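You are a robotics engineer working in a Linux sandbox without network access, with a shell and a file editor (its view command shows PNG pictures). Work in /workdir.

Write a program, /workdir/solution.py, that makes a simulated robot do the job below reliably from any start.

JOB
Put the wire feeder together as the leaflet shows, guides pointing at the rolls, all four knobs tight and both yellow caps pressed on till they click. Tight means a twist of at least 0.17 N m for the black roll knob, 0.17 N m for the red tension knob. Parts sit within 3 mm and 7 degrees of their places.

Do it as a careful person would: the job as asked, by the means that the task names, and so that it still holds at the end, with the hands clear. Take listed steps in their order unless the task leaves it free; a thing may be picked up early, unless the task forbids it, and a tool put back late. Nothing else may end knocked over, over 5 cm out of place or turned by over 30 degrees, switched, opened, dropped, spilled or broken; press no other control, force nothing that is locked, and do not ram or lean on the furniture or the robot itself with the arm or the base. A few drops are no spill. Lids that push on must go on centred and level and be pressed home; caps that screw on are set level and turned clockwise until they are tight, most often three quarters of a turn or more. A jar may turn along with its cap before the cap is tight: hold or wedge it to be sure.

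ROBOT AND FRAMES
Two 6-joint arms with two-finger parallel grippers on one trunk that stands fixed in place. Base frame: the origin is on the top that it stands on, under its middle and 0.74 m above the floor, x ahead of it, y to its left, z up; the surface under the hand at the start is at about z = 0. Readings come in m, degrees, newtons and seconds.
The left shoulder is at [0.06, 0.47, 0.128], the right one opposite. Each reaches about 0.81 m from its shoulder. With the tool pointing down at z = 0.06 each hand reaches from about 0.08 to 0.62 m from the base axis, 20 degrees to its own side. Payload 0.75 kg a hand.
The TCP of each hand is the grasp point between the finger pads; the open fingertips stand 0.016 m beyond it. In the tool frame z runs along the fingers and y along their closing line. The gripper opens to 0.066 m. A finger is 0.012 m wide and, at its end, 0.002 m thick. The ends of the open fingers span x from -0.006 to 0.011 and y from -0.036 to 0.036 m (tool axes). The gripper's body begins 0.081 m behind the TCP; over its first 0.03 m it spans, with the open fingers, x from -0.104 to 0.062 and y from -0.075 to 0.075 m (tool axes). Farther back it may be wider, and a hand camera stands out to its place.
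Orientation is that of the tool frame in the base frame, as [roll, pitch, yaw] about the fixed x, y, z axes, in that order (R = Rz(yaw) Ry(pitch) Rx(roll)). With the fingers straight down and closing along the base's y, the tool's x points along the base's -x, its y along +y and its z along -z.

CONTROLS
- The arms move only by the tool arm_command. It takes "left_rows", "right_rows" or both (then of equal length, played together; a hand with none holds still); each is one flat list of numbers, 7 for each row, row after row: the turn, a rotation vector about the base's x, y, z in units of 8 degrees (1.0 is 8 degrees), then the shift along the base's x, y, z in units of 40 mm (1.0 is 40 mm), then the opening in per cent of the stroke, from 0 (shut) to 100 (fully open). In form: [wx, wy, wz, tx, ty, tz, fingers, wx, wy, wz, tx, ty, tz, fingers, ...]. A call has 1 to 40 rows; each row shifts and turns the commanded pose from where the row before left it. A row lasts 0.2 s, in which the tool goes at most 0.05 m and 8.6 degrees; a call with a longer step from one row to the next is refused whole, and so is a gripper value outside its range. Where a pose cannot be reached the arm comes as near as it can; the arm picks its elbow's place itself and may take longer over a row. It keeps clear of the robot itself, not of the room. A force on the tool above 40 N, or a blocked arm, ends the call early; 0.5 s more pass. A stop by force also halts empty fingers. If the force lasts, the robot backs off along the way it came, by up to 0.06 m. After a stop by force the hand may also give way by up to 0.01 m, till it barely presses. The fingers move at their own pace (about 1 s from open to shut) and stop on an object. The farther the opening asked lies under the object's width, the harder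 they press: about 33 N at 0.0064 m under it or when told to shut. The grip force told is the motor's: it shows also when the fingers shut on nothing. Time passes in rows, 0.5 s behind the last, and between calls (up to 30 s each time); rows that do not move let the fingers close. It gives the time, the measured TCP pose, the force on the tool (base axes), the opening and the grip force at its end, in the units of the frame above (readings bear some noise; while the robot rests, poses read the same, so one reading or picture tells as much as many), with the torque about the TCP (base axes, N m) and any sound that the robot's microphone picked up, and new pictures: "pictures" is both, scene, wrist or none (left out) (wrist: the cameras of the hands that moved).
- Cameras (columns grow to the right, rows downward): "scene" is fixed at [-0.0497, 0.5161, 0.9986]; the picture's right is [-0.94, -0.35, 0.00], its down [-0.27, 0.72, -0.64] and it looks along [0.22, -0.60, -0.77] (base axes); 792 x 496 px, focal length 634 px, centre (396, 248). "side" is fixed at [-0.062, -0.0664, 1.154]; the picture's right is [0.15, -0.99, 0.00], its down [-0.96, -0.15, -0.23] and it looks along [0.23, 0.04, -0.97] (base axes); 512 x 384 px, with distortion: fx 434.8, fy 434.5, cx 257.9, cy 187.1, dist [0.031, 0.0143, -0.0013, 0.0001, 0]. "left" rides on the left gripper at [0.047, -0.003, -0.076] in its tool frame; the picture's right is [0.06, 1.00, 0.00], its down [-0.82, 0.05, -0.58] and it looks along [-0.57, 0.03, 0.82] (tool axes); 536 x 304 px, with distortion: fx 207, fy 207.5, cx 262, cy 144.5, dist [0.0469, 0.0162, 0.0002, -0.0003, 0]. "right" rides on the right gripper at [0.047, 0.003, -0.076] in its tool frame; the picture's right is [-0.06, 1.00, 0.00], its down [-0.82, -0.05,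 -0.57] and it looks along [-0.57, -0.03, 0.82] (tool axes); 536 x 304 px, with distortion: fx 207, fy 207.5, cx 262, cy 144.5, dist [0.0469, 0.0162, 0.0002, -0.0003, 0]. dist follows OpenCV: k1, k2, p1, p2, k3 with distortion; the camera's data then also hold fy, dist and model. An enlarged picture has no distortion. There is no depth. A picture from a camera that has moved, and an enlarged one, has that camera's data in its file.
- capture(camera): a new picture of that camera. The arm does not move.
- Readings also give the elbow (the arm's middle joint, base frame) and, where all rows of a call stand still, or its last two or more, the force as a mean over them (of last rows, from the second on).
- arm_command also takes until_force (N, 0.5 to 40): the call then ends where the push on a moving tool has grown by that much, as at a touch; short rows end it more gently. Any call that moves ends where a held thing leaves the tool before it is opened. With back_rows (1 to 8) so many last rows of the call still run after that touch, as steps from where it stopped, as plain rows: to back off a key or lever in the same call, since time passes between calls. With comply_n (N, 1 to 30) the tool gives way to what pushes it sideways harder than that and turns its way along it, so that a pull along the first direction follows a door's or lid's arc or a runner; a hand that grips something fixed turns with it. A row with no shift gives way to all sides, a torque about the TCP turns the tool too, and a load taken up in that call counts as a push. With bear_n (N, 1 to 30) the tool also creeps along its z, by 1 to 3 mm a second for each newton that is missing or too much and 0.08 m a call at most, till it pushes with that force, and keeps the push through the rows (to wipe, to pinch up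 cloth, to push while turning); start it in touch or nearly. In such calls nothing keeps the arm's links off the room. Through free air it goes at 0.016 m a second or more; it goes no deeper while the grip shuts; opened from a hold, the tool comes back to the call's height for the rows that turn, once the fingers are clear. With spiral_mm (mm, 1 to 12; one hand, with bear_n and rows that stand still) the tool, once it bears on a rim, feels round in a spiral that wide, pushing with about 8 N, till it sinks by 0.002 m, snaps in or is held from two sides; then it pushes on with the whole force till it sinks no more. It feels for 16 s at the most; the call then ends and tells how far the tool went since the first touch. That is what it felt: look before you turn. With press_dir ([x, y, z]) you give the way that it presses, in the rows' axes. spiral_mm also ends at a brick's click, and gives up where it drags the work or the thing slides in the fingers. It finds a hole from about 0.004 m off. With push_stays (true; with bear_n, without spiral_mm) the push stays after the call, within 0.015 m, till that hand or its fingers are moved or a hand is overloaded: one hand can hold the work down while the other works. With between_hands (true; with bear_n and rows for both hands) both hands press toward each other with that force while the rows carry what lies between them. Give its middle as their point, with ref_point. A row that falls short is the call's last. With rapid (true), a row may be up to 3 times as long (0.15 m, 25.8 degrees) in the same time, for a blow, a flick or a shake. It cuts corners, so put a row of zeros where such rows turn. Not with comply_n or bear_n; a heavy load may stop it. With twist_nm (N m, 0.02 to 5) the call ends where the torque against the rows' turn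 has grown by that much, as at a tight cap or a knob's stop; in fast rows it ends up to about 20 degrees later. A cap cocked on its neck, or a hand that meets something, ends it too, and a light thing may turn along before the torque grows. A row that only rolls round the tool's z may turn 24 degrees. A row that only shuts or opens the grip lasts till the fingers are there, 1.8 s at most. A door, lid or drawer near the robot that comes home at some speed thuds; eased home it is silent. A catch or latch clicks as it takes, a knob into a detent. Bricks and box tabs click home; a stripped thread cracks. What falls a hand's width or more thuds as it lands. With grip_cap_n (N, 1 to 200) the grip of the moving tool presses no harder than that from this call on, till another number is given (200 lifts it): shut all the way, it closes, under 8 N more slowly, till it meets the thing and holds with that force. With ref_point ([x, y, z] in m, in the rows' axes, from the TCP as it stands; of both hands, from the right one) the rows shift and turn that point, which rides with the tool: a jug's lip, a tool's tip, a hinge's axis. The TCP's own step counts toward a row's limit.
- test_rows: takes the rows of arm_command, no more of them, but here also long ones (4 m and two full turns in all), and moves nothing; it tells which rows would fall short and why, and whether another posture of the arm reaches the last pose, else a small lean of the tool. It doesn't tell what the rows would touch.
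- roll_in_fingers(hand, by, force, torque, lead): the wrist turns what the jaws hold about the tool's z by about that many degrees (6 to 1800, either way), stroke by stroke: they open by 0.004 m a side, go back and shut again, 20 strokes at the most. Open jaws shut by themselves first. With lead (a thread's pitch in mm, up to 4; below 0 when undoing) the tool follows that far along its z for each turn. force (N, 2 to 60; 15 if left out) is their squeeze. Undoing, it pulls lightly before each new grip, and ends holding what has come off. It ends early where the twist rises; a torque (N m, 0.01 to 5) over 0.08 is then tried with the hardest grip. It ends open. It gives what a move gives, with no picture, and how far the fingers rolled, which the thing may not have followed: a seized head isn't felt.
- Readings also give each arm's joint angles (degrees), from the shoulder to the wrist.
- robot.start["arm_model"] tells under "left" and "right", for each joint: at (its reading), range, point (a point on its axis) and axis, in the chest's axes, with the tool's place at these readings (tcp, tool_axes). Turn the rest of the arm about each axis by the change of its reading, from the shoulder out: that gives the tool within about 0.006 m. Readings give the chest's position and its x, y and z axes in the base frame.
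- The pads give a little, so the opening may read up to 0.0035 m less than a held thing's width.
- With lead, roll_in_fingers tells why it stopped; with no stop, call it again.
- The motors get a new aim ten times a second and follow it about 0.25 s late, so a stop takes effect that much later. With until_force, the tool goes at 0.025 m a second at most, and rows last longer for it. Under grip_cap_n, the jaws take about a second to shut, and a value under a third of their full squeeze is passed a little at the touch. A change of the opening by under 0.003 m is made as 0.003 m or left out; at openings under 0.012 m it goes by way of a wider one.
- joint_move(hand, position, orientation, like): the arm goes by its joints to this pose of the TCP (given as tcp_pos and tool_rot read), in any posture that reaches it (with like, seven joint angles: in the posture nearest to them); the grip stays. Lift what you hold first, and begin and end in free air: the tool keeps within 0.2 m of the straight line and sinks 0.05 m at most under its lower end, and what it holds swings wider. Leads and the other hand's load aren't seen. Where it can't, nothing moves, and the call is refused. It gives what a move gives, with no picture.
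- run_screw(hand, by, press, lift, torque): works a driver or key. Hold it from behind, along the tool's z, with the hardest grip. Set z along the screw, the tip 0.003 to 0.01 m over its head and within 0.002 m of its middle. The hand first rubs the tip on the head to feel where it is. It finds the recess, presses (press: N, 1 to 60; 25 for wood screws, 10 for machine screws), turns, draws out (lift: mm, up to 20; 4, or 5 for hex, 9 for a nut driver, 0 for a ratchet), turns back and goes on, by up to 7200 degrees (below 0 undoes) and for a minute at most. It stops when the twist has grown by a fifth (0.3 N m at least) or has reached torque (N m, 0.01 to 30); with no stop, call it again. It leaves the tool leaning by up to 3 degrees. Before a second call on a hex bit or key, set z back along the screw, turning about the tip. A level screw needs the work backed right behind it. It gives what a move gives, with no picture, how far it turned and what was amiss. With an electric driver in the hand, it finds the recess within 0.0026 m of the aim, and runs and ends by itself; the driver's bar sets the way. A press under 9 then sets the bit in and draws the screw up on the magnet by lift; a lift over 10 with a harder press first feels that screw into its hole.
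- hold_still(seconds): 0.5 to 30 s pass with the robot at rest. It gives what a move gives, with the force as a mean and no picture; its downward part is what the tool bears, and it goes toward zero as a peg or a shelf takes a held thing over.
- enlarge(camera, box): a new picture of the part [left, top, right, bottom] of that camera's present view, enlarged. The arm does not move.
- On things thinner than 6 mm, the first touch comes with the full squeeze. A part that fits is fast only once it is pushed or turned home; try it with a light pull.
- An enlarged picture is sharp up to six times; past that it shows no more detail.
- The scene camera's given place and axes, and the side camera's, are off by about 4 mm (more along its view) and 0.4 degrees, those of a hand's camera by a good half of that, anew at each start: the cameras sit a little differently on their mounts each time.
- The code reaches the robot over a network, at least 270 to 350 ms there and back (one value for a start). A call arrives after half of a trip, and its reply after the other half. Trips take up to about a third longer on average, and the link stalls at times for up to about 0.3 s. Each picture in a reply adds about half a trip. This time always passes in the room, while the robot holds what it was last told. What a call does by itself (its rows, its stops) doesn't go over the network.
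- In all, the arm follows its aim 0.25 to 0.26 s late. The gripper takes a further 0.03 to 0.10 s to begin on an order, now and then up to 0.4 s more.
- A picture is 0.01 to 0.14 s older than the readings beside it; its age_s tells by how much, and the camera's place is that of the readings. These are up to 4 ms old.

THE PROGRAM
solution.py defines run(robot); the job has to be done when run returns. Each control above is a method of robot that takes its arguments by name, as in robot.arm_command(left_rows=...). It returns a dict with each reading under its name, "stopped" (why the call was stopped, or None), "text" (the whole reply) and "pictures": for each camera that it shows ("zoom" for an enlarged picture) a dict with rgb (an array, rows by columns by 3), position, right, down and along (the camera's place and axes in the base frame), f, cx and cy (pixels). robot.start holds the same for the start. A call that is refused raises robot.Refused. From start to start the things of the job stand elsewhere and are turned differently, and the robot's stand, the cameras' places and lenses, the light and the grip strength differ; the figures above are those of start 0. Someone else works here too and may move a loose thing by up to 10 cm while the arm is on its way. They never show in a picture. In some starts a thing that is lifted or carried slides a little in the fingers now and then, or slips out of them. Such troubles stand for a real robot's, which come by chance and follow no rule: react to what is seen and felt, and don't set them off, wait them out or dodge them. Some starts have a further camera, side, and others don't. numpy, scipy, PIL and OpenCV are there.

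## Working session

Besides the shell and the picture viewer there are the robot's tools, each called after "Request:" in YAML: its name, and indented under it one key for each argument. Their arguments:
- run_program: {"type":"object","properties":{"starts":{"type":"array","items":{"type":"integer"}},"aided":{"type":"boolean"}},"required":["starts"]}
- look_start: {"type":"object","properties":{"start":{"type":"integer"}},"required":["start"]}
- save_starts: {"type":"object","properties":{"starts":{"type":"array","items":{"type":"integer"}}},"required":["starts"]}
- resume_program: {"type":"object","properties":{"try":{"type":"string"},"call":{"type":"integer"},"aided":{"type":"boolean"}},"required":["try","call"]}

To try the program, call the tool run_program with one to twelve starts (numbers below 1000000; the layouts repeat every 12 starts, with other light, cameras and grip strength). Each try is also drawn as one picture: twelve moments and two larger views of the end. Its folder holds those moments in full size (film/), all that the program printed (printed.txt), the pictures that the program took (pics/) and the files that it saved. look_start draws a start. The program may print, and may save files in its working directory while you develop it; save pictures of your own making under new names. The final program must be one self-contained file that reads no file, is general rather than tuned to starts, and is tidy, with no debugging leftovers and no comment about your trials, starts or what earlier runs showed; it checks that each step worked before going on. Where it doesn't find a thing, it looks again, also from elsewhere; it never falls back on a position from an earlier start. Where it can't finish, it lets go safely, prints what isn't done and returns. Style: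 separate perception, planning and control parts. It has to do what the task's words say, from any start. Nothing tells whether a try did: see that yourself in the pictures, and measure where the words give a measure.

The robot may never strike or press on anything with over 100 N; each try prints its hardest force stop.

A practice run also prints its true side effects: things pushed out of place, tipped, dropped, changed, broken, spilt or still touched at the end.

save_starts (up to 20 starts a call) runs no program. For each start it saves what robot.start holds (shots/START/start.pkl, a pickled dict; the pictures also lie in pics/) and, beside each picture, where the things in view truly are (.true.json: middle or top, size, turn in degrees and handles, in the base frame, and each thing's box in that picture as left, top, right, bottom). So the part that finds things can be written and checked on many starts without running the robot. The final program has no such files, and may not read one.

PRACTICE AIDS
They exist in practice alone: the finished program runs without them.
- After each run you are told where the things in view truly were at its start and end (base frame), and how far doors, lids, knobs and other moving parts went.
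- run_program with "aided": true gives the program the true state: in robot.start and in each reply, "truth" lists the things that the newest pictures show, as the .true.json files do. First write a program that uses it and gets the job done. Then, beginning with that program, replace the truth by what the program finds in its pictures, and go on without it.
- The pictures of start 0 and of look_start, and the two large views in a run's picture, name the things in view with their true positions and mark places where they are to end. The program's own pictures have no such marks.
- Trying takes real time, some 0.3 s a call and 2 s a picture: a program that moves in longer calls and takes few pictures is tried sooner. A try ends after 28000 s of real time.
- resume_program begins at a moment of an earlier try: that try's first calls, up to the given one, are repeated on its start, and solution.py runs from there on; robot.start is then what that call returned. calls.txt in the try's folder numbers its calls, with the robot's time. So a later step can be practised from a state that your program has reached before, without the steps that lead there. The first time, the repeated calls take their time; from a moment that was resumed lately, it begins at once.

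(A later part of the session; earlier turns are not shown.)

```bash
cd /workdir; cat src/50_kinematics.py src/55_planner.py
```

```text
# =============================================================================
# Planning: the arm's joints
# =============================================================================

class Chain:
    """The six turning joints of an arm, from the robot's own model. Angles are in radians."""

    USED = [0, 1, 3, 4, 5, 6]

    def __init__(self, start, side='right'):
        model = start['arm_model'][side]
        chest = frame(start['chest position'], np.transpose(start['chest axes']))
        self.rest = np.array(model['at'])[self.USED] * DEG
        self.limits = np.array(model['range'])[self.USED] * DEG
        self.points = carry(chest, np.array(model['point'])[self.USED])
        self.axes = unit(np.array(model['axis'])[self.USED] @ chest[:3, :3].T)
        self.tool = chest @ frame(model['tcp'], Rotation.from_matrix(np.transpose(model['tool_axes'])).as_matrix())
        self.shoulder = self.points[1]
        upper, fore, hand = np.diff([*self.points[[1, 2, 4]], self.tool[:3, 3]], axis=0)
        self.upper_arm, self.forearm, self.hand = np.linalg.norm([upper, fore, hand], axis=1)
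        self.crank = np.arctan2(np.cross(Z, upper) @ self.axes[1], upper[2]) - self.rest[1]

    def wrist(self, pose):
        """Where the wrist is, seen from the shoulder, when the tool has this pose."""
        return pose[:3, 3] - self.hand * pose[:3, 2] - self.shoulder

    def elbow_up(self, pose):
        """About the angles that give a pose within reach, with the elbow up."""
        wrist = self.wrist(pose)
        reach, upper, fore = np.linalg.norm(wrist), self.upper_arm, self.forearm
        slope = np.arccos(wrist[2] / reach)
        shoulder = slope - np.arccos((reach ** 2 + upper ** 2 - fore ** 2) / (2 * reach * upper)) - self.crank
        forearm = slope + np.arccos((reach ** 2 + fore ** 2 - upper ** 2) / (2 * reach * fore))
        from_forearm = (turn(Z * heading(wrist)) @ turn(Y * forearm)).T @ pose[:3, :3]
        return np.array([heading(wrist), shoulder, forearm - shoulder, heading(from_forearm[:, 2]),
                         tilt_of(from_forearm), heading(from_forearm[2] * (-1, 1, 1))])

    def place(self, angles):
        """The tool's pose at these angles, and a point and the direction of each joint's axis."""
        moved, points, axes = np.eye(4), [], []
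        for point, axis, angle in zip(self.points, self.axes, angles - self.rest):
            points.append(carry(moved, point))
            axes.append(moved[:3, :3] @ axis)
            rotation = turn(axis * angle)
            moved = moved @ frame(point - rotation @ point, rotation)
        return moved @ self.tool, np.array(points), np.array(axes)

    def pose(self, angles):
        return self.place(angles)[0]

    def slopes(self, angles):
        """The tool's pose, and its step for a small turn of each joint."""
        pose, points, axes = self.place(angles)
        return pose, np.c_[axes, np.cross(axes, pose[:3, 3] - points)].T

    def solve(self, pose, guess):
        """The angles near a guess that give a pose, and by how much (m or rad) they miss it."""
        angles = np.array(guess, float)
        for _ in range(30):
            reached, slopes = self.slopes(angles)
            miss = step_between(reached, pose)
            if np.abs(miss).max() < 1e-5:
                break
            change = np.linalg.solve(slopes.T @ slopes + 1e-5 * np.eye(6), slopes.T @ miss)
            angles += change * min(1.0, 0.5 / np.abs(change).max())
        return angles, np.abs(miss).max()
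# =============================================================================
# Planning: grasps, routes and places to look from
# =============================================================================

@dataclass
class Grasp:
    """A way to take hold of a part: the tool's pose, and the part's pose in the tool once it is held."""
    tool: np.ndarray
    hold: np.ndarray
    width: float
    firm: bool
    opening: float = FULL_OPENING
    hover: np.ndarray = None
    cost: float = 0.0


class Planner:
    """Chooses poses and ways for the hand that it can reach and that touch nothing."""

    REACH = 0.592
    HOVER = 42 * MM
    PITCHES = np.array([0, 12, 22, 32, 42, 48, 54]) * DEG
    ROLLS = np.array([0, 10, 18]) * DEG
    DETOUR = 3.0

    def __init__(self, bench):
        self.bench, self.calibration, self.chain = bench, bench.calibration, bench.calibration.chain
        self.shunned = []

    def posture(self, pose):
        """The joint readings for a true pose of the tool, or None where it has no comfortable ones."""
        if not 0.12 < np.linalg.norm(self.chain.wrist(pose)) < self.REACH:
            return None
        angles = self.calibration.angles_for(pose, self.chain.elbow_up(pose))
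        if angles is None or angles[4] < 12 * DEG or abs(angles[3]) > 100 * DEG:
            return None
        return angles if (np.abs(self.chain.limits - angles[:, None]).min() > 4 * DEG
                          and (np.clip(angles, *self.chain.limits.T) == angles).all()) else None

    def above(self, pose, rise):
        """The pose raised, and drawn toward the shoulder where it would be out of reach."""
        wrist = self.chain.wrist(pose) + rise * Z
        farthest = np.sqrt((self.REACH - MM) ** 2 - wrist[2] ** 2)
        return shifted(pose, rise * Z - wrist * (1, 1, 0) * max(0.0, 1 - farthest / np.hypot(*wrist[:2])))

    @staticmethod
    def clearance(points, solids):
        """The least distance of points from solids, up to 30 mm."""
        least = 30 * MM
        for shape, pose in solids:
            local = carry(inverse(pose), points)
            near = local[np.linalg.norm(local - shape.middle, axis=1) < shape.radius + least]
            if len(near):
                least = min(least, shape.clearance(near).min())
        return least

    def route(self, start, goal, opening, held=None):
        """Postures that lead to the goal over everything in the way, no higher than need be."""
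        points, solids = hand_points(opening), self.bench.solids()
        if held:
            points = np.r_[points, carry(held.pose, held.kind.shape.points)]

        def room(pose):
            placed = carry(pose, points)
            return min(self.clearance(placed, solids), placed[:, 2].min() - 25 * MM)

        ends = [self.calibration.tool(angles) for angles in (start, goal)]
        room_at_ends = np.array([room(pose) for pose in ends])

        def spare(pose):
            away = np.linalg.norm([pose[:3, 3] - end[:3, 3] for end in ends], axis=1)
            return room(pose) - min(22 * MM, (room_at_ends - 3 * MM + 0.2 * away).min())

        options = []
        for height in (0, 0.09, 0.12, 0.15, 0.19, 0.25, 0.32):
            vias = [self.posture(self.above(pose, height - pose[2, 3])) for pose in ends if pose[2, 3] < height]
            if any(via is None for via in vias):
                continue
            path = [*vias, goal]
            samples = np.concatenate([np.linspace(a, b, 3 + int(np.abs((b - a) * (1, 1, 1, 0.5, 0.5, 0.25)).max() / 0.04))
                                      for a, b in zip([start, *path], path)])
            options.append((min(spare(self.calibration.tool(angles)) for angles in samples), path))
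            if options[-1][0] >= 0:
                break
        if options[-1][0] < 0: print('   ROUTE TIGHT', [round(o[0] / MM) for o in options])  #D
        return max(options, key=lambda option: option[0])[1]

    def pinches(self, part, firm, pitch, roll):
        """The grasps of a part for which the tool leans this much from the vertical."""
        for spin, (point, closing, width) in itertools.product(part.kind.spins, part.kind.grips if firm else part.kind.spare_grips):
            pose = part.pose @ spin
            point, closing = carry(pose, point), pose[:3, :3] @ closing
            if abs(closing[2]) > 0.14:
                continue
            sides = (closing, -closing) if part.kind.period > np.pi else (closing,)
            for across, lean in itertools.product(sides, {(r, p, 0.0) for r in (-roll, roll) for p in (-pitch, pitch)}):
                down = unit(across[2] * across - Z)
                axes = np.column_stack([np.cross(across, down), across, down]) @ turn(lean)
                tool = frame(point - axes @ PINCH, axes)
                too_deep = max(0.0, 1.5 * MM - carry(tool, hand_points(width + 16 * MM))[:, 2].min()) / -axes[2, 2]
                if too_deep < 5.5 * MM:
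                    tool = shifted(tool, -too_deep * axes[:, 2])
                    yield Grasp(tool, inverse(tool) @ turned_about(pose, point, turn_onto(across, axes[:, 1])), width, firm)

    def _weigh(self, grasp, solids, angles):
        """Sets a grasp's opening, hover posture and cost; tells whether it can be done."""
        hover_pose = self.above(grasp.tool, self.HOVER)
        grasp.hover = self.posture(hover_pose)
        if grasp.hover is None or abs(grasp.hover[5]) > 160 * DEG or self.posture(grasp.tool) is None:
            return False
        way_down = [nudged(grasp.tool, share * step_between(grasp.tool, hover_pose)) for share in (0, 0.4)]
        rooms = []
        for gap in (12 * MM, 8 * MM, 5 * MM):
            opening = min(grasp.width + 2 * gap, FULL_OPENING)
            points = np.concatenate([carry(pose, hand_points(opening)) for pose in way_down])
            rooms.append((min(self.clearance(points, solids), 2 * gap), opening))
            if rooms[-1][0] > gap:
                break
        room, grasp.opening = max(rooms)
        failures = sum(np.linalg.norm(step_between(grasp.tool, pose) * (0.04, 0.04, 0.04, 1, 1, 1)) < 25 * MM for pose in self.shunned)
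        grasp.cost = 10 * np.exp(-room / (5 * MM)) + 0.15 * abs(grasp.hover[5] - angles[5]) + 1.5 * failures
        return room > 1.5 * MM

    def placement(self, step, hold, angles):
        """The best way to bring a held part to its seat: (cost, turn of the part on the seat), or None."""
        pinch = carry(inverse(hold), PINCH)
        if tilt_of(FINGERS_DOWN @ hold) > 15 * DEG or np.linalg.norm(pinch[:2] - np.array(step.leading) * MM) > 12 * MM:
            return None
        out_of_view = carry(hold, step.kind.shape.points)[:, 0].max() > 45 * MM
        points, solids, options = hand_points(step.kind.grips[0][2] + 10 * MM), self.bench.solids(), []
        for spin in step.kind.spins[::1 if step.kind.period else 3]:
            tool = self.bench.seat(step) @ spin @ inverse(hold)
            posture = self.posture(tool)
            if posture is not None and abs(posture[5]) < 160 * DEG:
                room = self.clearance(carry(tool, points) + (step.rest + 2 * MM) * Z, solids)
                if room > 0:
                    options.append((4 * np.exp(-room / (2 * MM)) + 0.15 * abs(posture[5] - angles[5]) + 1.5 * out_of_view, spin))
        return min(options, key=lambda option: option[0], default=None)

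    @staticmethod
    def best_rest(kind, hold, width):
        """The most upright way in which a part held like this can be laid on the table."""
        depths = [-carry(rest @ inverse(hold), hand_points(width + 20 * MM))[:, 2].min() for rest in kind.rests]
        return kind.rests[np.argmin(np.maximum(depths, 4 * MM))]

    def grasp_for(self, part, step, angles):
        """The best grasp of a part, or None. One that can't take it straight to its seat has the cost of a detour."""
        def least_cost(firm, pitch, roll):
            return 3 * pitch + 12 * roll + (0 if firm and np.hypot(pitch, roll) < 15 * DEG else self.DETOUR)

        solids, best = self.bench.solids(but=part), None
        for way in sorted(itertools.product((True, False), self.PITCHES, self.ROLLS), key=lambda way: least_cost(*way)):
            for grasp in self.pinches(part, *way):
                rest = self.best_rest(part.kind, grasp.hold, grasp.width)
                cost = least_cost(*way) + 2 * self.DETOUR * tilt_of(rest)
                if (best and cost >= best.cost) or not self._weigh(grasp, solids, angles):
                    continue
                grasp.cost += cost
                if cost < self.DETOUR and not (best and grasp.cost >= best.cost):
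                    placement = self.placement(step, grasp.hold, grasp.hover)
                    grasp.cost += min(placement[0], 0.9 * self.DETOUR) if placement else self.DETOUR
                if not best or grasp.cost < best.cost:
                    best = grasp
            if best and best.cost <= least_cost(*way):
                break
        return best

    def set_down(self, held, width, angles):
        """A pose for a held part on a free spot of the table within easy reach, or None."""
        solids, here = self.bench.solids(), self.calibration.tool(angles)[:3, 3]
        out = TABLE_GRID - self.chain.shoulder * (1, 1, 0)
        spots = TABLE_GRID[(np.abs(np.linalg.norm(out, axis=1) - 0.36) < 0.16) & self.bench.bare_table()]
        room = np.min([shape.clearance(carry(inverse(pose), spots + 5 * MM * Z)) for shape, pose in solids], axis=0)
        merit = np.minimum(room - held.kind.shape.radius, 45 * MM) - 0.05 * np.linalg.norm(spots - here, axis=1)
        points, rest = hand_points(min(width + 24 * MM, FULL_OPENING)), self.best_rest(held.kind, held.pose, width)
        for spot in spots[np.argsort(-merit)[:90:3]]:
            options = []
            for yaw in np.arange(0, 360, 30) * DEG:
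                pose = upright(spot, yaw) @ rest
                tool = pose @ inverse(held.pose)
                posture = self.posture(tool)
                if (posture is not None and self.clearance(carry(tool, points), solids) > 12 * MM
                        and self.posture(self.above(tool, self.HOVER)) is not None):
                    options.append((abs(posture[5] - angles[5]) + abs(posture[3]), pose))
            if options:
                return min(options, key=lambda option: option[0])[1]
        return None

    def lookouts(self):
        """Postures high over the table, from which to look for the feeder."""
        return [self.posture(upright((0.25, y, 0.25), np.pi) @ FINGERS_DOWN) for y in (-0.25, -0.08, -0.45, -0.25)]

    def bearings(self):
        """Poses of the tool from which to look at the plate, each reckoned from what is known of it by then."""
        for shift, yaw in (((-0.06, 0, 0.2), 180), ((-0.02, -0.1, 0.17), 235), ((0, -0.07, 0.09), 275),
                           ((-0.03, 0.06, 0.16), 140), ((0, 0.05, 0.085), 95)):
            yield upright(self.calibration.plate()[:3, 3] + shift, yaw * DEG) @ FINGERS_DOWN

    def inspections(self, step, angles):
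        """Postures from which to look down on a step's seat, the nearest first."""
        place = self.bench.seat(step)[:3, 3] + 85 * MM * Z
        postures = (self.posture(upright(place, yaw) @ FINGERS_DOWN) for yaw in np.arange(45, 360, 90) * DEG)
        return sorted((posture for posture in postures if posture is not None), key=lambda posture: abs(posture[5] - angles[5]))

    def viewpoints(self):
        """Poses of the tool from which to look over the table."""
        return [upright(self.chain.shoulder * (1, 1, 0) + turn(Z * way) @ (out, 0, 0.19), yaw) @ FINGERS_DOWN
                for out in (0.2, 0.3, 0.4, 0.5) for way in np.arange(0, 111, 15) * DEG for yaw in np.arange(0, 360, 45) * DEG]

    def best_viewpoint(self, view, viewpoints, interest, angles):
        """Takes from a list the viewpoint that shows most of the table's points of interest, and gives its posture."""
        points, solids, mount = hand_points(FULL_OPENING), self.bench.solids(), self.calibration.mount()
        here = self.calibration.tool(angles)

        def gain(pose):
            grid = carry(inverse(pose @ mount), TABLE_GRID)
            effort = np.abs(step_between(here, pose)) @ (0.1, 0.1, 0.1, 1, 1, 1)
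            return (interest * view.shows(view.pixels(grid), 12) * ramp(np.linalg.norm(grid, axis=1), 0.5, 0.3)).sum() / (2 + effort)

        viewpoints.sort(key=gain)
        while viewpoints:
            pose = viewpoints.pop()
            posture = self.posture(pose)
            if posture is not None and self.clearance(carry(pose, points), solids) >= 30 * MM:
                return posture
        return None
```

```bash
cd /workdir; cat src/60_arm.py src/65_handling.py
```

```text
# =============================================================================
# Control: the arm
# =============================================================================

class Setback(Exception):
    """A move didn't work out; the step is taken up again after a fresh look."""


class Arm:
    """Moves the right arm and its fingers, and keeps its latest readings.

    Every move counts from where the arm is measured to be, which takes out its sag. A joint trails
    its command by its SLACK, so one that changes direction is given that much ahead.
    """

    ROW_TURN, ROW_ROLL, ROW_SHIFT = 8 * DEG, 23 * DEG, 40 * MM
    SLACK = np.array([0.12, 0.58, 0.45, 0.12, 0.2, 0.2]) * DEG
    STIFFNESS = 2.3 / MM
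    STILL = np.zeros(6)

    def __init__(self, robot):
        self.robot = robot
        self.chain = Chain(robot.start)
        self.aperture = 100.0
        self.commanded_axis = None
        self.sounds = []
        self._take(robot.start)

    def _take(self, reply):
        self.reply = reply
        pose = frame(self.reading('tcp_pos'), Rotation.from_euler('xyz', self.reading('tool_rot') * DEG).as_matrix())
        self.angles = self.chain.solve(pose, self.reading('joint angles')[Chain.USED] * DEG)[0]
        self.opening = float(self.reading('grip_width'))
        self.load, self.twist = self.reading('ft_force')[2], self.reading('ft_torque')[2]
        if self.commanded_axis is None or reply['stopped']:
            self.commanded_axis, self.trailing = pose[:3, 2], np.zeros(6)
        if reply.get('heard'):
            self.sounds.append(str(reply['heard']))
        if reply.get('heard') or reply.get('stopped'): print('   >>', reply.get('heard'), '|', reply['stopped'])  #D

    def reading(self, name):
        return np.array(self.reply[f'right_{name}'], float)

    def picture(self):
        return self.robot.capture(camera='right')['pictures']['right']

    def send(self, steps, **options):
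        """Plays steps of the tool (rotation vector and shift), one to a row; gives why it stopped, if it did."""
        steps = np.reshape(steps, (-1, 6))
        rows = np.c_[steps[:, :3] / self.ROW_TURN, steps[:, 3:] / self.ROW_SHIFT, np.full(len(steps), self.aperture)]
        try:
            reply = self.robot.arm_command(right_rows=rows.ravel().tolist(), **options)
        except self.robot.Refused as refusal:
            self.commanded_axis = self.chain.pose(self.angles)[:3, 2]
            raise Setback(f'a move was refused: {refusal}') from refusal
        for step in steps:
            self.commanded_axis = turn(step[:3]) @ self.commanded_axis
        self._take(reply)
        return reply['stopped']

    def follow(self, path, pace=1.0, **options):
        """Goes through a list of postures; gives why it stopped, if it did."""
        steps = []
        for start, end in zip([self.angles, *path], path):
            lead = np.clip(self.trailing + self.SLACK * (end - start) / (0.6 * DEG), -self.SLACK, self.SLACK) - self.trailing
            self.trailing += lead
            count, excess = 1, np.inf
            while excess > 1:
                poses = [self.chain.pose(angles) for angles in np.linspace(start, end, count + 1)]
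                leg = np.array([step_between(*pair) for pair in zip(poses, poses[1:])])
                excess = max(np.linalg.norm(leg[:, :3], axis=1).max() / self.ROW_TURN,
                             np.linalg.norm(leg[:, 3:], axis=1).max() / (pace * self.ROW_SHIFT))
                count = max(count + 1, int(count * excess))
            steps += [step_between(poses[0], self.chain.pose(start + lead)), *leg]
        steps.append(self.STILL)
        return next(filter(None, (self.send(steps[i:i + 40], **options) for i in range(0, len(steps), 40))), None)

    def roll(self, angle, sink=0.0, **options):
        """Turns the tool about its own axis, clockwise as seen from behind; gives why it stopped, if it did."""
        count = int(abs(angle) / self.ROW_ROLL) + 1
        return self.send([np.r_[self.commanded_axis * angle, -sink * Z] / count] * count, **options)

    def bear(self, force, rows, steps=(), **options):
        """Sinks for so many rows, until the tool bears down with this force, and keeps that up through the steps."""
        return self.send([self.STILL] * rows + list(steps), bear_n=force, press_dir=[0.0, 0.0, -1.0], **options)

    def set_opening(self, opening):
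        """The opening that the fingers take during the next move."""
        self.aperture = float(np.clip(100 * opening / FULL_OPENING, 0, 100))

    def open(self, opening):
        """Opens the fingers; from a hold it first takes its push off them."""
        if self.aperture == 0:
            if self.load > 6:
                self.send([np.r_[0, 0, 0, (self.load - 3) / self.STIFFNESS * Z] / 2] * 2)
            self.trailing = np.zeros(6)
        self.set_opening(opening)
        self.send([self.STILL])

    def shut(self, force=200):
        self.set_opening(0)
        self.send([self.STILL] * 2, grip_cap_n=force)

    def grips(self, width):
        return abs(self.opening + MM - width) < 4 * MM
# =============================================================================
# Control: looking, fetching and putting down
# =============================================================================

class Hand:
    """The right hand with its camera: it checks each move, and knows what it holds."""

    def __init__(self, robot):
        self.arm = Arm(robot)
        self.home = self.arm.angles
        pictures = robot.start['pictures']
        self.view = View(pictures['right'])
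        self.fixed_views = [View(pictures[name]) for name in ('scene', 'side') if name in pictures]
        self.calibration = Calibration(self.arm.chain, inverse(self.arm.chain.pose(self.home)) @ self.view.pose)
        self.bench = Bench(self.calibration)
        self.planner = Planner(self.bench)
        self.held = self.grasp = self.lost_at = None

    def tool(self):
        return self.calibration.tool(self.arm.angles)

    # ---- looking

    def look(self):
        """Takes a picture with the hand camera and learns from it about the held part or the loose ones."""
        picture = self.arm.picture()
        self.view = self.bench.take_in(picture, self.arm.angles, self.arm.opening, self.held)
        if self.held:
            self.bench.see_held(picture, self.arm.opening, self.held)
        else:
            self.bench.scan(self.view)
        return self.view

    def find_feeder(self):
        """The rough pose of the feeder's plate, looked for from more places if need be."""
        views = [*self.fixed_views, self.view]
        for posture in self.planner.lookouts():
            plate = find_plate(views)
            if plate is not None:
                return plate
            self.travel(posture)
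            views.append(View(self.arm.picture()))
        raise Setback('the feeder is nowhere to be seen')

    def get_bearings(self):
        """Looks at the plate from several sides to learn the arm's errors, and finds the leaflets and the parts."""
        arm, bench, shots = self.arm, self.bench, []
        self.calibration.begin(self.find_feeder())
        print('  plate', self.calibration.plate()[:3, 3] / MM, heading(self.calibration.plate()[:3, 0]) / DEG)  #D
        for pose in self.planner.bearings():
            posture = self.planner.posture(pose)
            if posture is not None:
                self.travel(posture, FULL_OPENING)
                shots.append((arm.picture(), arm.angles, arm.opening))
                self.calibration.see_fingers(View(shots[-1][0]), arm.opening)
                self.view = bench.take_in(*shots[-1], least_support=0.6)
        for least_support in (0.5, 0.42):
            views = [bench.take_in(*shot, least_support=least_support) for shot in shots]
            if all(view.shows_plate for view in views):
                break
        if sum(view.shows_plate for view in views) < 3:
            raise Setback('the feeder is not where it seemed to be')
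        bench.leaflets = find_leaflets(views + self.fixed_views, [1.0] * len(views) + [0.3] * len(self.fixed_views))
        for self.view in views:
            bench.scan(self.view)
        self.search(bench.missing())

    def search(self, kinds, near=None, looks=12):
        """Looks over the table, or around a given place, until no part of these kinds is missing."""
        interest = 1.0 / (1 + 10 * self.bench.times_seen) if near is None else np.exp(-np.linalg.norm(TABLE_GRID - near, axis=1) / 0.06)
        interest = interest * self.bench.open_table()
        viewpoints = self.planner.viewpoints()
        for _ in range(looks):
            if not set(kinds) & set(self.bench.missing()):
                return
            print('  search', [k.name for k in self.bench.missing()])  #D
            self.travel(self.planner.best_viewpoint(self.view, viewpoints, interest, self.arm.angles), FULL_OPENING)
            interest = interest * (1 - 0.9 * self.bench.table_in(self.look()))

    # ---- moving

    def move(self, path, pace=1.0, **options):
        stopped = self.arm.follow(path, pace, **options)
        self.check_hold()
        if stopped:
            raise Setback(stopped)

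    def check_hold(self):
        """Makes sure that the held part is still between the fingers as it was taken."""
        if not self.held or (self.arm.grips(self.grasp.width) and not self.arm.reply['stopped']):
            return
        self.arm.shut()
        if self.arm.grips(self.grasp.width):
            return
        self.bench.upset.add(self.held.kind)
        if self.arm.opening > 2 * MM:
            self.grasp.width, self.grasp.firm = self.arm.opening + MM, False
            raise Setback('the part has shifted in the fingers')
        self.held, self.lost_at = None, self.tool()[:3, 3] * (1, 1, 0)
        raise Setback('the part has slipped out of the fingers')

    def travel(self, posture, opening=None):
        """Goes to a posture over whatever is in the way, the fingers taking a new opening as it goes."""
        if posture is None:
            raise Setback('a pose is out of reach')
        if opening:
            self.arm.set_opening(opening)
        self.move(self.planner.route(self.arm.angles, posture, max(opening or 0, self.arm.opening), self.held))

    def go(self, pose, pace, **options):
        """A short, straight move; gives how far the tool ends from the pose."""
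        posture = self.calibration.angles_for(pose, self.arm.angles)
        if posture is None:
            raise Setback('a pose is out of reach')
        self.move([posture], pace, **options)
        miss = step_between(pose, self.tool())  #D
        print(f"   t={self.arm.reply['t']} miss", miss[:3] / DEG, miss[3:] / MM, 'F', self.arm.reading('ft_force'))  #D
        return self.tool()[:3, 3] - pose[:3, 3]

    def rise(self, height):
        self.go(self.planner.above(self.tool(), height), 0.4)

    def lower_to(self, pose, tolerance, last_leg):
        """Comes down to a pose in stages, each making up for where the soft joints left the one before."""
        for again in range(3):
            if again:
                self.go(self.planner.above(pose, last_leg + 20 * MM), 0.4)
            if np.hypot(*self.go(self.planner.above(pose, last_leg), 0.25)[:2]) > 3.5 * MM:
                self.go(self.planner.above(pose, last_leg - 3 * MM), 0.12)
            miss = self.go(pose, 0.12, until_force=20)
            if miss[2] > 2 * MM and self.arm.load < 9:
                miss = self.go(pose, 0.12, until_force=20)
            if miss[2] > 4 * MM and self.arm.load > 9:
                raise Setback('something is in the way')
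            if np.hypot(*miss[:2]) < tolerance and miss[2] < 5 * MM:
                break
        return miss

    def recover(self):
        """After a setback: draws the hand up and takes a fresh look."""
        if not self.held:
            self.arm.open(self.arm.opening + 10 * MM * (self.arm.aperture == 0))
        if self.tool()[2, 3] < 0.14:
            self.rise(50 * MM)
        if not self.held:
            self.arm.open(FULL_OPENING)
        self.look()

    # ---- fetching

    def choose(self, step):
        """The part that is best to take for a step, and the grasp for it; one that lies on the feeder comes first."""
        for looks in (10, 20):
            near, self.lost_at = self.lost_at, None
            self.search([step.kind], near, looks)
            options = [(part, self.planner.grasp_for(part, step, self.arm.angles)) for part in self.bench.parts_of(step.kind)]
            if any(grasp for _, grasp in options):
                return min(((part, grasp) for part, grasp in options if grasp),
                           key=lambda option: (option[0].level < 10 * MM, option[1].cost))
            for part, _ in options:
                print('  NO GRASP', part.middle / MM, tilt_of(part.pose) / DEG)  #D
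                self.bench.loose.remove(part)
        self.bench.upset.add(step.kind)
        raise Setback('no such part was found where the hand can take it')

    def reach_for(self, step):
        """Brings the hand over a part for the step and measures it anew: gives the part, and the grasp for it."""
        for _ in range(6):
            part, grasp = self.choose(step)
            self.travel(grasp.hover, grasp.opening)
            planned_at, part.distance = part.pose, np.inf
            self.look()
            seen_at = min((part.pose @ spin for spin in part.kind.spins), key=lambda pose: np.linalg.norm(pose - planned_at))
            if part.distance == np.inf:
                print('  GONE' if part not in self.bench.loose else '  UNSEEN')  #D
                self.lost_at = planned_at[:3, 3] * (1, 1, 0)
                self.planner.shunned.append(grasp.tool)
                self.bench.loose = [other for other in self.bench.loose if other is not part]
            elif np.abs(step_between(planned_at, seen_at) * (0.05, 0.05, 0.05, 1, 1, 1)).max() < 6 * MM:
                grasp.tool = seen_at @ inverse(planned_at) @ grasp.tool
                return part, grasp
        raise Setback('the part does not stay where it was seen')

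    def pick_up(self, step):
        """Takes hold of a part for the step and lifts it."""
        part, grasp = self.reach_for(step)
        print('  grasp', grasp.tool[:3, 3] / MM, 'lean', round(180 - tilt_of(grasp.tool) / DEG), 'q', grasp.hover / DEG, 'open', grasp.opening / MM, 'cost', round(grasp.cost, 2))  #D
        try:
            if np.linalg.norm(self.lower_to(grasp.tool, 2.5 * MM, 22 * MM)) > 7 * MM:
                raise Setback('the fingers did not get down beside the part')
            self.arm.shut()
            print('   width', self.arm.opening / MM, self.arm.reading('grip_force'))  #D
            if not self.arm.grips(grasp.width):
                raise Setback('the fingers did not close on the part')
        except Setback:
            self.planner.shunned.append(grasp.tool)
            self.bench.upset.add(part.kind)
            raise
        self.bench.loose.remove(part)
        self.held, self.grasp = Part(part.kind, shifted(grasp.hold, (inverse(self.tool()) @ grasp.tool)[:3, 3] * (1, 0, 1))), grasp
        self.rise(self.planner.HOVER)
        self.look()

    def let_go(self, gap=5 * MM):
        """Opens the fingers a little, draws them up without brushing the part, and looks down on it."""
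        holding, self.held = self.tool(), None
        self.arm.open(self.arm.opening + MM + 2 * gap)
        self.go(self.planner.above(holding, 55 * MM), 0.35)
        self.arm.open(FULL_OPENING)
        self.look()

    def set_down(self):
        """Stands the held part on a free spot of the table."""
        spot = self.planner.set_down(self.held, self.grasp.width, self.arm.angles)
        if spot is None:
            raise Setback('there is no free spot to set the part down')
        print('  set down at', spot[:3, 3] / MM, tilt_of(spot) / DEG)  #D
        self.travel(self.planner.posture(self.planner.above(spot @ inverse(self.held.pose), self.planner.HOVER)))
        self.look()
        self.lower_to(shifted(spot @ inverse(self.held.pose), 4 * MM * Z), 6 * MM, 15 * MM)
        self.arm.bear(4, 5)
        place = (self.tool() @ self.held.pose)[:3, 3]
        print('   down', (place - spot[:3, 3]) / MM)  #D
        self.bench.loose.append(Part(self.held.kind, shifted(spot, (place - spot[:3, 3]) * (1, 1, 0))))
        self.let_go(10 * MM)

    def withdraw(self):
        """Puts down what it still holds, if need be right where it is, and goes back to where it started."""
        if self.held:
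            with suppress(Setback):
                self.set_down()
        with suppress(Setback):
            if self.held:
                self.arm.bear(4, 30)
            if self.arm.aperture == 0:
                self.let_go()
            self.travel(self.home, FULL_OPENING)
```

```bash
cd /workdir; cat src/70_job.py
```

```text
# =============================================================================
# Control: the job
# =============================================================================

class Fitter:
    """Carries out the leaflet's steps in their order, looking, feeling and listening as it goes."""

    TRIES = 8
    TIGHT = 0.33

    def __init__(self, hand):
        self.hand, self.arm, self.bench, self.planner = hand, hand.arm, hand.bench, hand.planner
        self.done = set()
        self.strokes = Counter()

    def open_steps(self):
        return [step for step in LEAFLET_STEPS if step not in self.done]

    # ---- putting parts on their seats

    def off_seat(self, step):
        """How far the held part is from its seat: aside, and above."""
        offset = (self.hand.tool() @ self.hand.held.pose)[:3, 3] - self.bench.seat(step)[:3, 3]
        print(f"   t={self.arm.reply['t']} off seat", offset / MM, 'tilt', round(tilt_of(self.hand.tool() @ self.hand.held.pose) / DEG, 1), 'F', self.arm.reading('ft_force'))  #D
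        return np.linalg.norm(offset[:2]), offset[2]

    def is_down(self, step):
        aside, above = self.off_seat(step)
        return aside < 4 * MM and above < step.rest + 2.2 * MM

    def bear(self, *push, **options):
        self.arm.bear(*push, **options)
        self.hand.check_hold()

    def sink(self, step):
        """Bears down lightly for as long as the part goes down."""
        before, above = np.inf, self.off_seat(step)[1]
        for _ in range(8):
            if above < step.rest + MM or (above > before - 1.5 * MM and self.arm.load > 4.5):
                return
            self.bear(5, 5 + int((above - step.rest) / (3 * MM)))
            before, above = above, self.off_seat(step)[1]

    def feel_in(self, step, stage):
        """Seeks the fit for a part that bears on a rim: in a spiral, or by turning it to and fro."""
        print('   FEEL', stage)  #D
        partly_in = self.off_seat(step)[1] < step.entry - 3.5 * MM
        if step.kind.period and (stage == 1) != partly_in:
            self.bear(4, 0, np.repeat((1, -1, -1, 1), 4)[:, None] * np.r_[Z * DEG, 0, 0, 0])
            self.sink(step)
        else:
            self.bear(6, 2, spiral_mm=4)

    def insert(self, step):
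        """Brings the held part over its seat and works it down; tells whether the grasp allowed that."""
        hand = self.hand
        for _ in range(4):
            placement = self.planner.placement(step, hand.held.pose, self.arm.angles)
            if placement is None:
                return False

            def over_seat(height):
                return shifted(self.bench.seat(step) @ placement[1] @ inverse(hand.held.pose), (step.entry + height) * Z)

            hand.travel(self.planner.posture(over_seat(34 * MM)))
            hand.look()
            if self.planner.placement(step, hand.held.pose, self.arm.angles) is None:
                return False
            self.arm.sounds.clear()
            hand.lower_to(over_seat(3 * MM), 1.8 * MM, 12 * MM)
            self.sink(step)
            for stage in range(3):
                if self.is_down(step):
                    break
                self.feel_in(step, stage)
            if step.fastening != 'snap' or not self.is_down(step):
                hand.look()
            if self.is_down(step):
                return True
            hand.go(over_seat(40 * MM), 0.3)
        raise Setback('the part does not go down onto its seat')

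    def clicked(self):
        """Whether the last thing heard of a cap was its click, not the pop with which it comes off."""
        heard = ' '.join(self.arm.sounds)
        return max(heard.rfind('snap'), heard.rfind('click')) > heard.rfind('pop')

    def press_home(self):
        """Presses the held cap down till it clicks."""
        for force in (14, 22, 30):
            if not self.clicked():
                self.bear(force, 10)
        if not self.clicked():
            raise Setback('the cap did not click')

    def place(self, step):
        """Fetches a part and puts it on its seat, by way of a new grasp where the first doesn't fit there."""
        for _ in range(5):
            if not self.hand.held:
                self.hand.pick_up(step)
            if self.hand.grasp.firm and self.insert(step):
                if step.fastening == 'snap':
                    self.press_home()
                self.bench.fitted.append(step)
                return
            self.hand.set_down()
        raise Setback('the part cannot be taken up in a way that fits')

    # ---- screwing knobs down

    def over_knob(self, step):
        """The tool's pose for gripping a knob on its thread, with the wrist rolled as it is."""
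        height = max(0.0, step.rest - (1 + self.strokes[step]) * MM) + step.kind.grips[0][0][2] + PINCH[2] + 1.5 * MM
        return upright(self.bench.seat(step)[:3, 3] + height * Z, heading(self.hand.tool()[:3, 0])) @ FINGERS_DOWN

    def centre_on_knob(self, step, tolerance):
        pose = self.over_knob(step)
        for _ in range(3):
            if np.linalg.norm(step_between(pose, self.hand.tool()) * (0.05, 0.05, 0, 1, 1, 0.5)) > tolerance:
                self.hand.go(pose, 0.3)

    def regrip_knob(self, step, roll, force):
        """Lets go of the knob, rolls the wrist to an angle and grips again."""
        arm, width = self.arm, step.kind.grips[0][2]
        arm.open(width + 20 * MM)
        self.centre_on_knob(step, 3 * MM)
        arm.roll(roll - arm.angles[5])
        self.centre_on_knob(step, 1.5 * MM)
        arm.shut(force)
        if not arm.grips(width):
            raise Setback('the knob is not between the fingers')

    def tighten(self, step):
        """Turns a knob slowly with the full grip; tells whether the twist rose until it was tight."""
        self.regrip_knob(step, -60 * DEG, 200)
        twists = []
        while len(twists) < 20 and (len(twists) < 4 or max(twists[-3:]) > 0.12):
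            self.arm.roll(4 * DEG)
            twists.append(self.arm.twist)
            if len(twists) > 1 and min(twists[-2:]) >= self.TIGHT - 0.04 and max(twists[-2:]) >= self.TIGHT:
                print('   tight', self.strokes[step], [float(t) for t in twists])  #D
                return True
        print('   not tight', [float(t) for t in twists])  #D
        return False

    def screw_down(self, step):
        """Runs a knob down its thread with a light grip, pressing on it at first, and tightens it."""
        arm, hand = self.arm, self.hand
        if not hand.held:
            hand.travel(self.planner.inspections(step, arm.angles)[0], step.kind.grips[0][2] + 20 * MM)
            hand.lower_to(self.over_knob(step), 3 * MM, 28 * MM)
        hand.held = None
        for _ in range(14):
            self.regrip_knob(step, -163 * DEG, 15)
            push = {'bear_n': 4} if self.strokes[step] < 2 else {'sink': MM}
            binds = arm.roll(325 * DEG, twist_nm=0.15, **push) or arm.twist > 0.13
            print(f"   t={arm.reply['t']} stroke", round(arm.angles[5] / DEG), arm.twist, arm.opening, arm.load)  #D
            if binds and self.strokes[step] < 2:
                print('   COCKED')  #D
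                arm.shut()
                arm.roll(-163 * DEG - arm.angles[5])
                continue
            self.strokes[step] += 1
            if binds and self.tighten(step):
                return
        raise Setback('the knob does not get tight')

    # ---- checking

    def sits_right(self, step, seen):
        off = step_between(self.bench.seat(step), seen.pose)
        return seen.support > 0.28 and seen.contrast > 0.3 and np.linalg.norm(off[:3]) < 6 * DEG and off[5] < step.rest + 3 * MM

    def unseat(self, step, seen):
        """Opens a step again; its part counts as a loose one, where it was seen or wherever it is found."""
        print('  UNSEAT', step, seen and (seen.contrast, seen.support))  #D
        self.bench.fitted.remove(step)
        self.done.discard(step)
        del self.strokes[step]
        if seen and seen.contrast > 0.3:
            self.bench.loose.append(Part(step.kind, upright(seen.pose[:3, 3], heading(seen.pose[:3, 0]))))
        else:
            self.bench.upset.add(step.kind)
            self.hand.lost_at = self.bench.seat(step)[:3, 3] * (1, 1, 0)

    def inspect(self, step):
        """Looks at a seat from close by, from several sides if need be; opens the step again if its part is amiss."""
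        seen = None
        print('  INSPECT', step)  #D
        for posture in self.planner.inspections(step, self.arm.angles)[:3]:
            self.hand.travel(posture, FULL_OPENING)
            seen = self.bench.see_seated(self.hand.look(), step) or seen
            if seen and self.sits_right(step, seen):
                return
        self.unseat(step, seen)

    def confirm(self, steps):
        """Checks the parts of these steps, and any other in view that no knob or cap holds down."""
        for step in self.bench.fitted[::-1]:
            if not any(other.holds_down(step) for other in self.bench.fitted) and (step in steps or not step.fastening):
                seen = self.bench.see_seated(self.hand.view, step)
                if (seen and not self.sits_right(step, seen)) or (not seen and step in steps):
                    self.inspect(step)

    # ---- the whole

    def take_stock(self, step):
        """After a setback: finds out whether a part that was let go of at its seat is on it."""
        lost_at = self.hand.lost_at
        if lost_at is not None and step not in self.bench.fitted and np.hypot(*(self.bench.seat(step)[:3, 3] - lost_at)[:2]) < 40 * MM:
            self.bench.fitted.append(step)
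        if step in self.bench.fitted:
            self.hand.lost_at = None
            self.inspect(step)

    def carry_out(self, step):
        """One go at a step, from finding the part to checking it on its seat."""
        print('=====', step, 'call', len(self.arm.robot.log) - 1)  #D
        self.take_stock(step)
        if step not in self.bench.fitted:
            self.place(step)
        if step.fastening == 'thread':
            self.screw_down(step)
        self.hand.let_go()
        if step.fastening == 'snap' and not self.clicked():
            self.unseat(step, self.bench.see_seated(self.hand.view, step))
            raise Setback('the cap is not fast')
        self.done.add(step)
        self.confirm([step])

    def persist(self, name, action, *arguments):
        """Tries an action until it goes through without a setback."""
        for again in range(self.TRIES):
            try:
                if again:
                    self.hand.recover()
                return action(*arguments)
            except Setback as setback:
                print(f'{name}: {setback}')
                print('  SETBACK at call', len(self.arm.robot.log) - 1)  #D
        raise Setback(f'{name} went wrong too often')

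    def assemble(self):
        self.persist('finding the feeder', self.hand.get_bearings)
        for _ in range(2 * len(LEAFLET_STEPS)):
            step = self.open_steps()[0]
            self.persist(step, self.carry_out, step)
            if not self.open_steps():
                print('===== last check call', len(self.arm.robot.log) - 1)  #D
                self.persist('the last check', self.confirm, LEAFLET_STEPS)
            if not self.open_steps():
                return


def run(robot):
    hand = Hand(robot)
    fitter = Fitter(hand)
    global FITTER; FITTER = fitter  #D
    try:
        fitter.assemble()
    except Setback as setback:
        print(f'Giving up: {setback}.')
    hand.withdraw()
    left = fitter.open_steps()
    print('Not done: ' + ', '.join(map(str, left)) if left else 'The feeder is assembled.')
```

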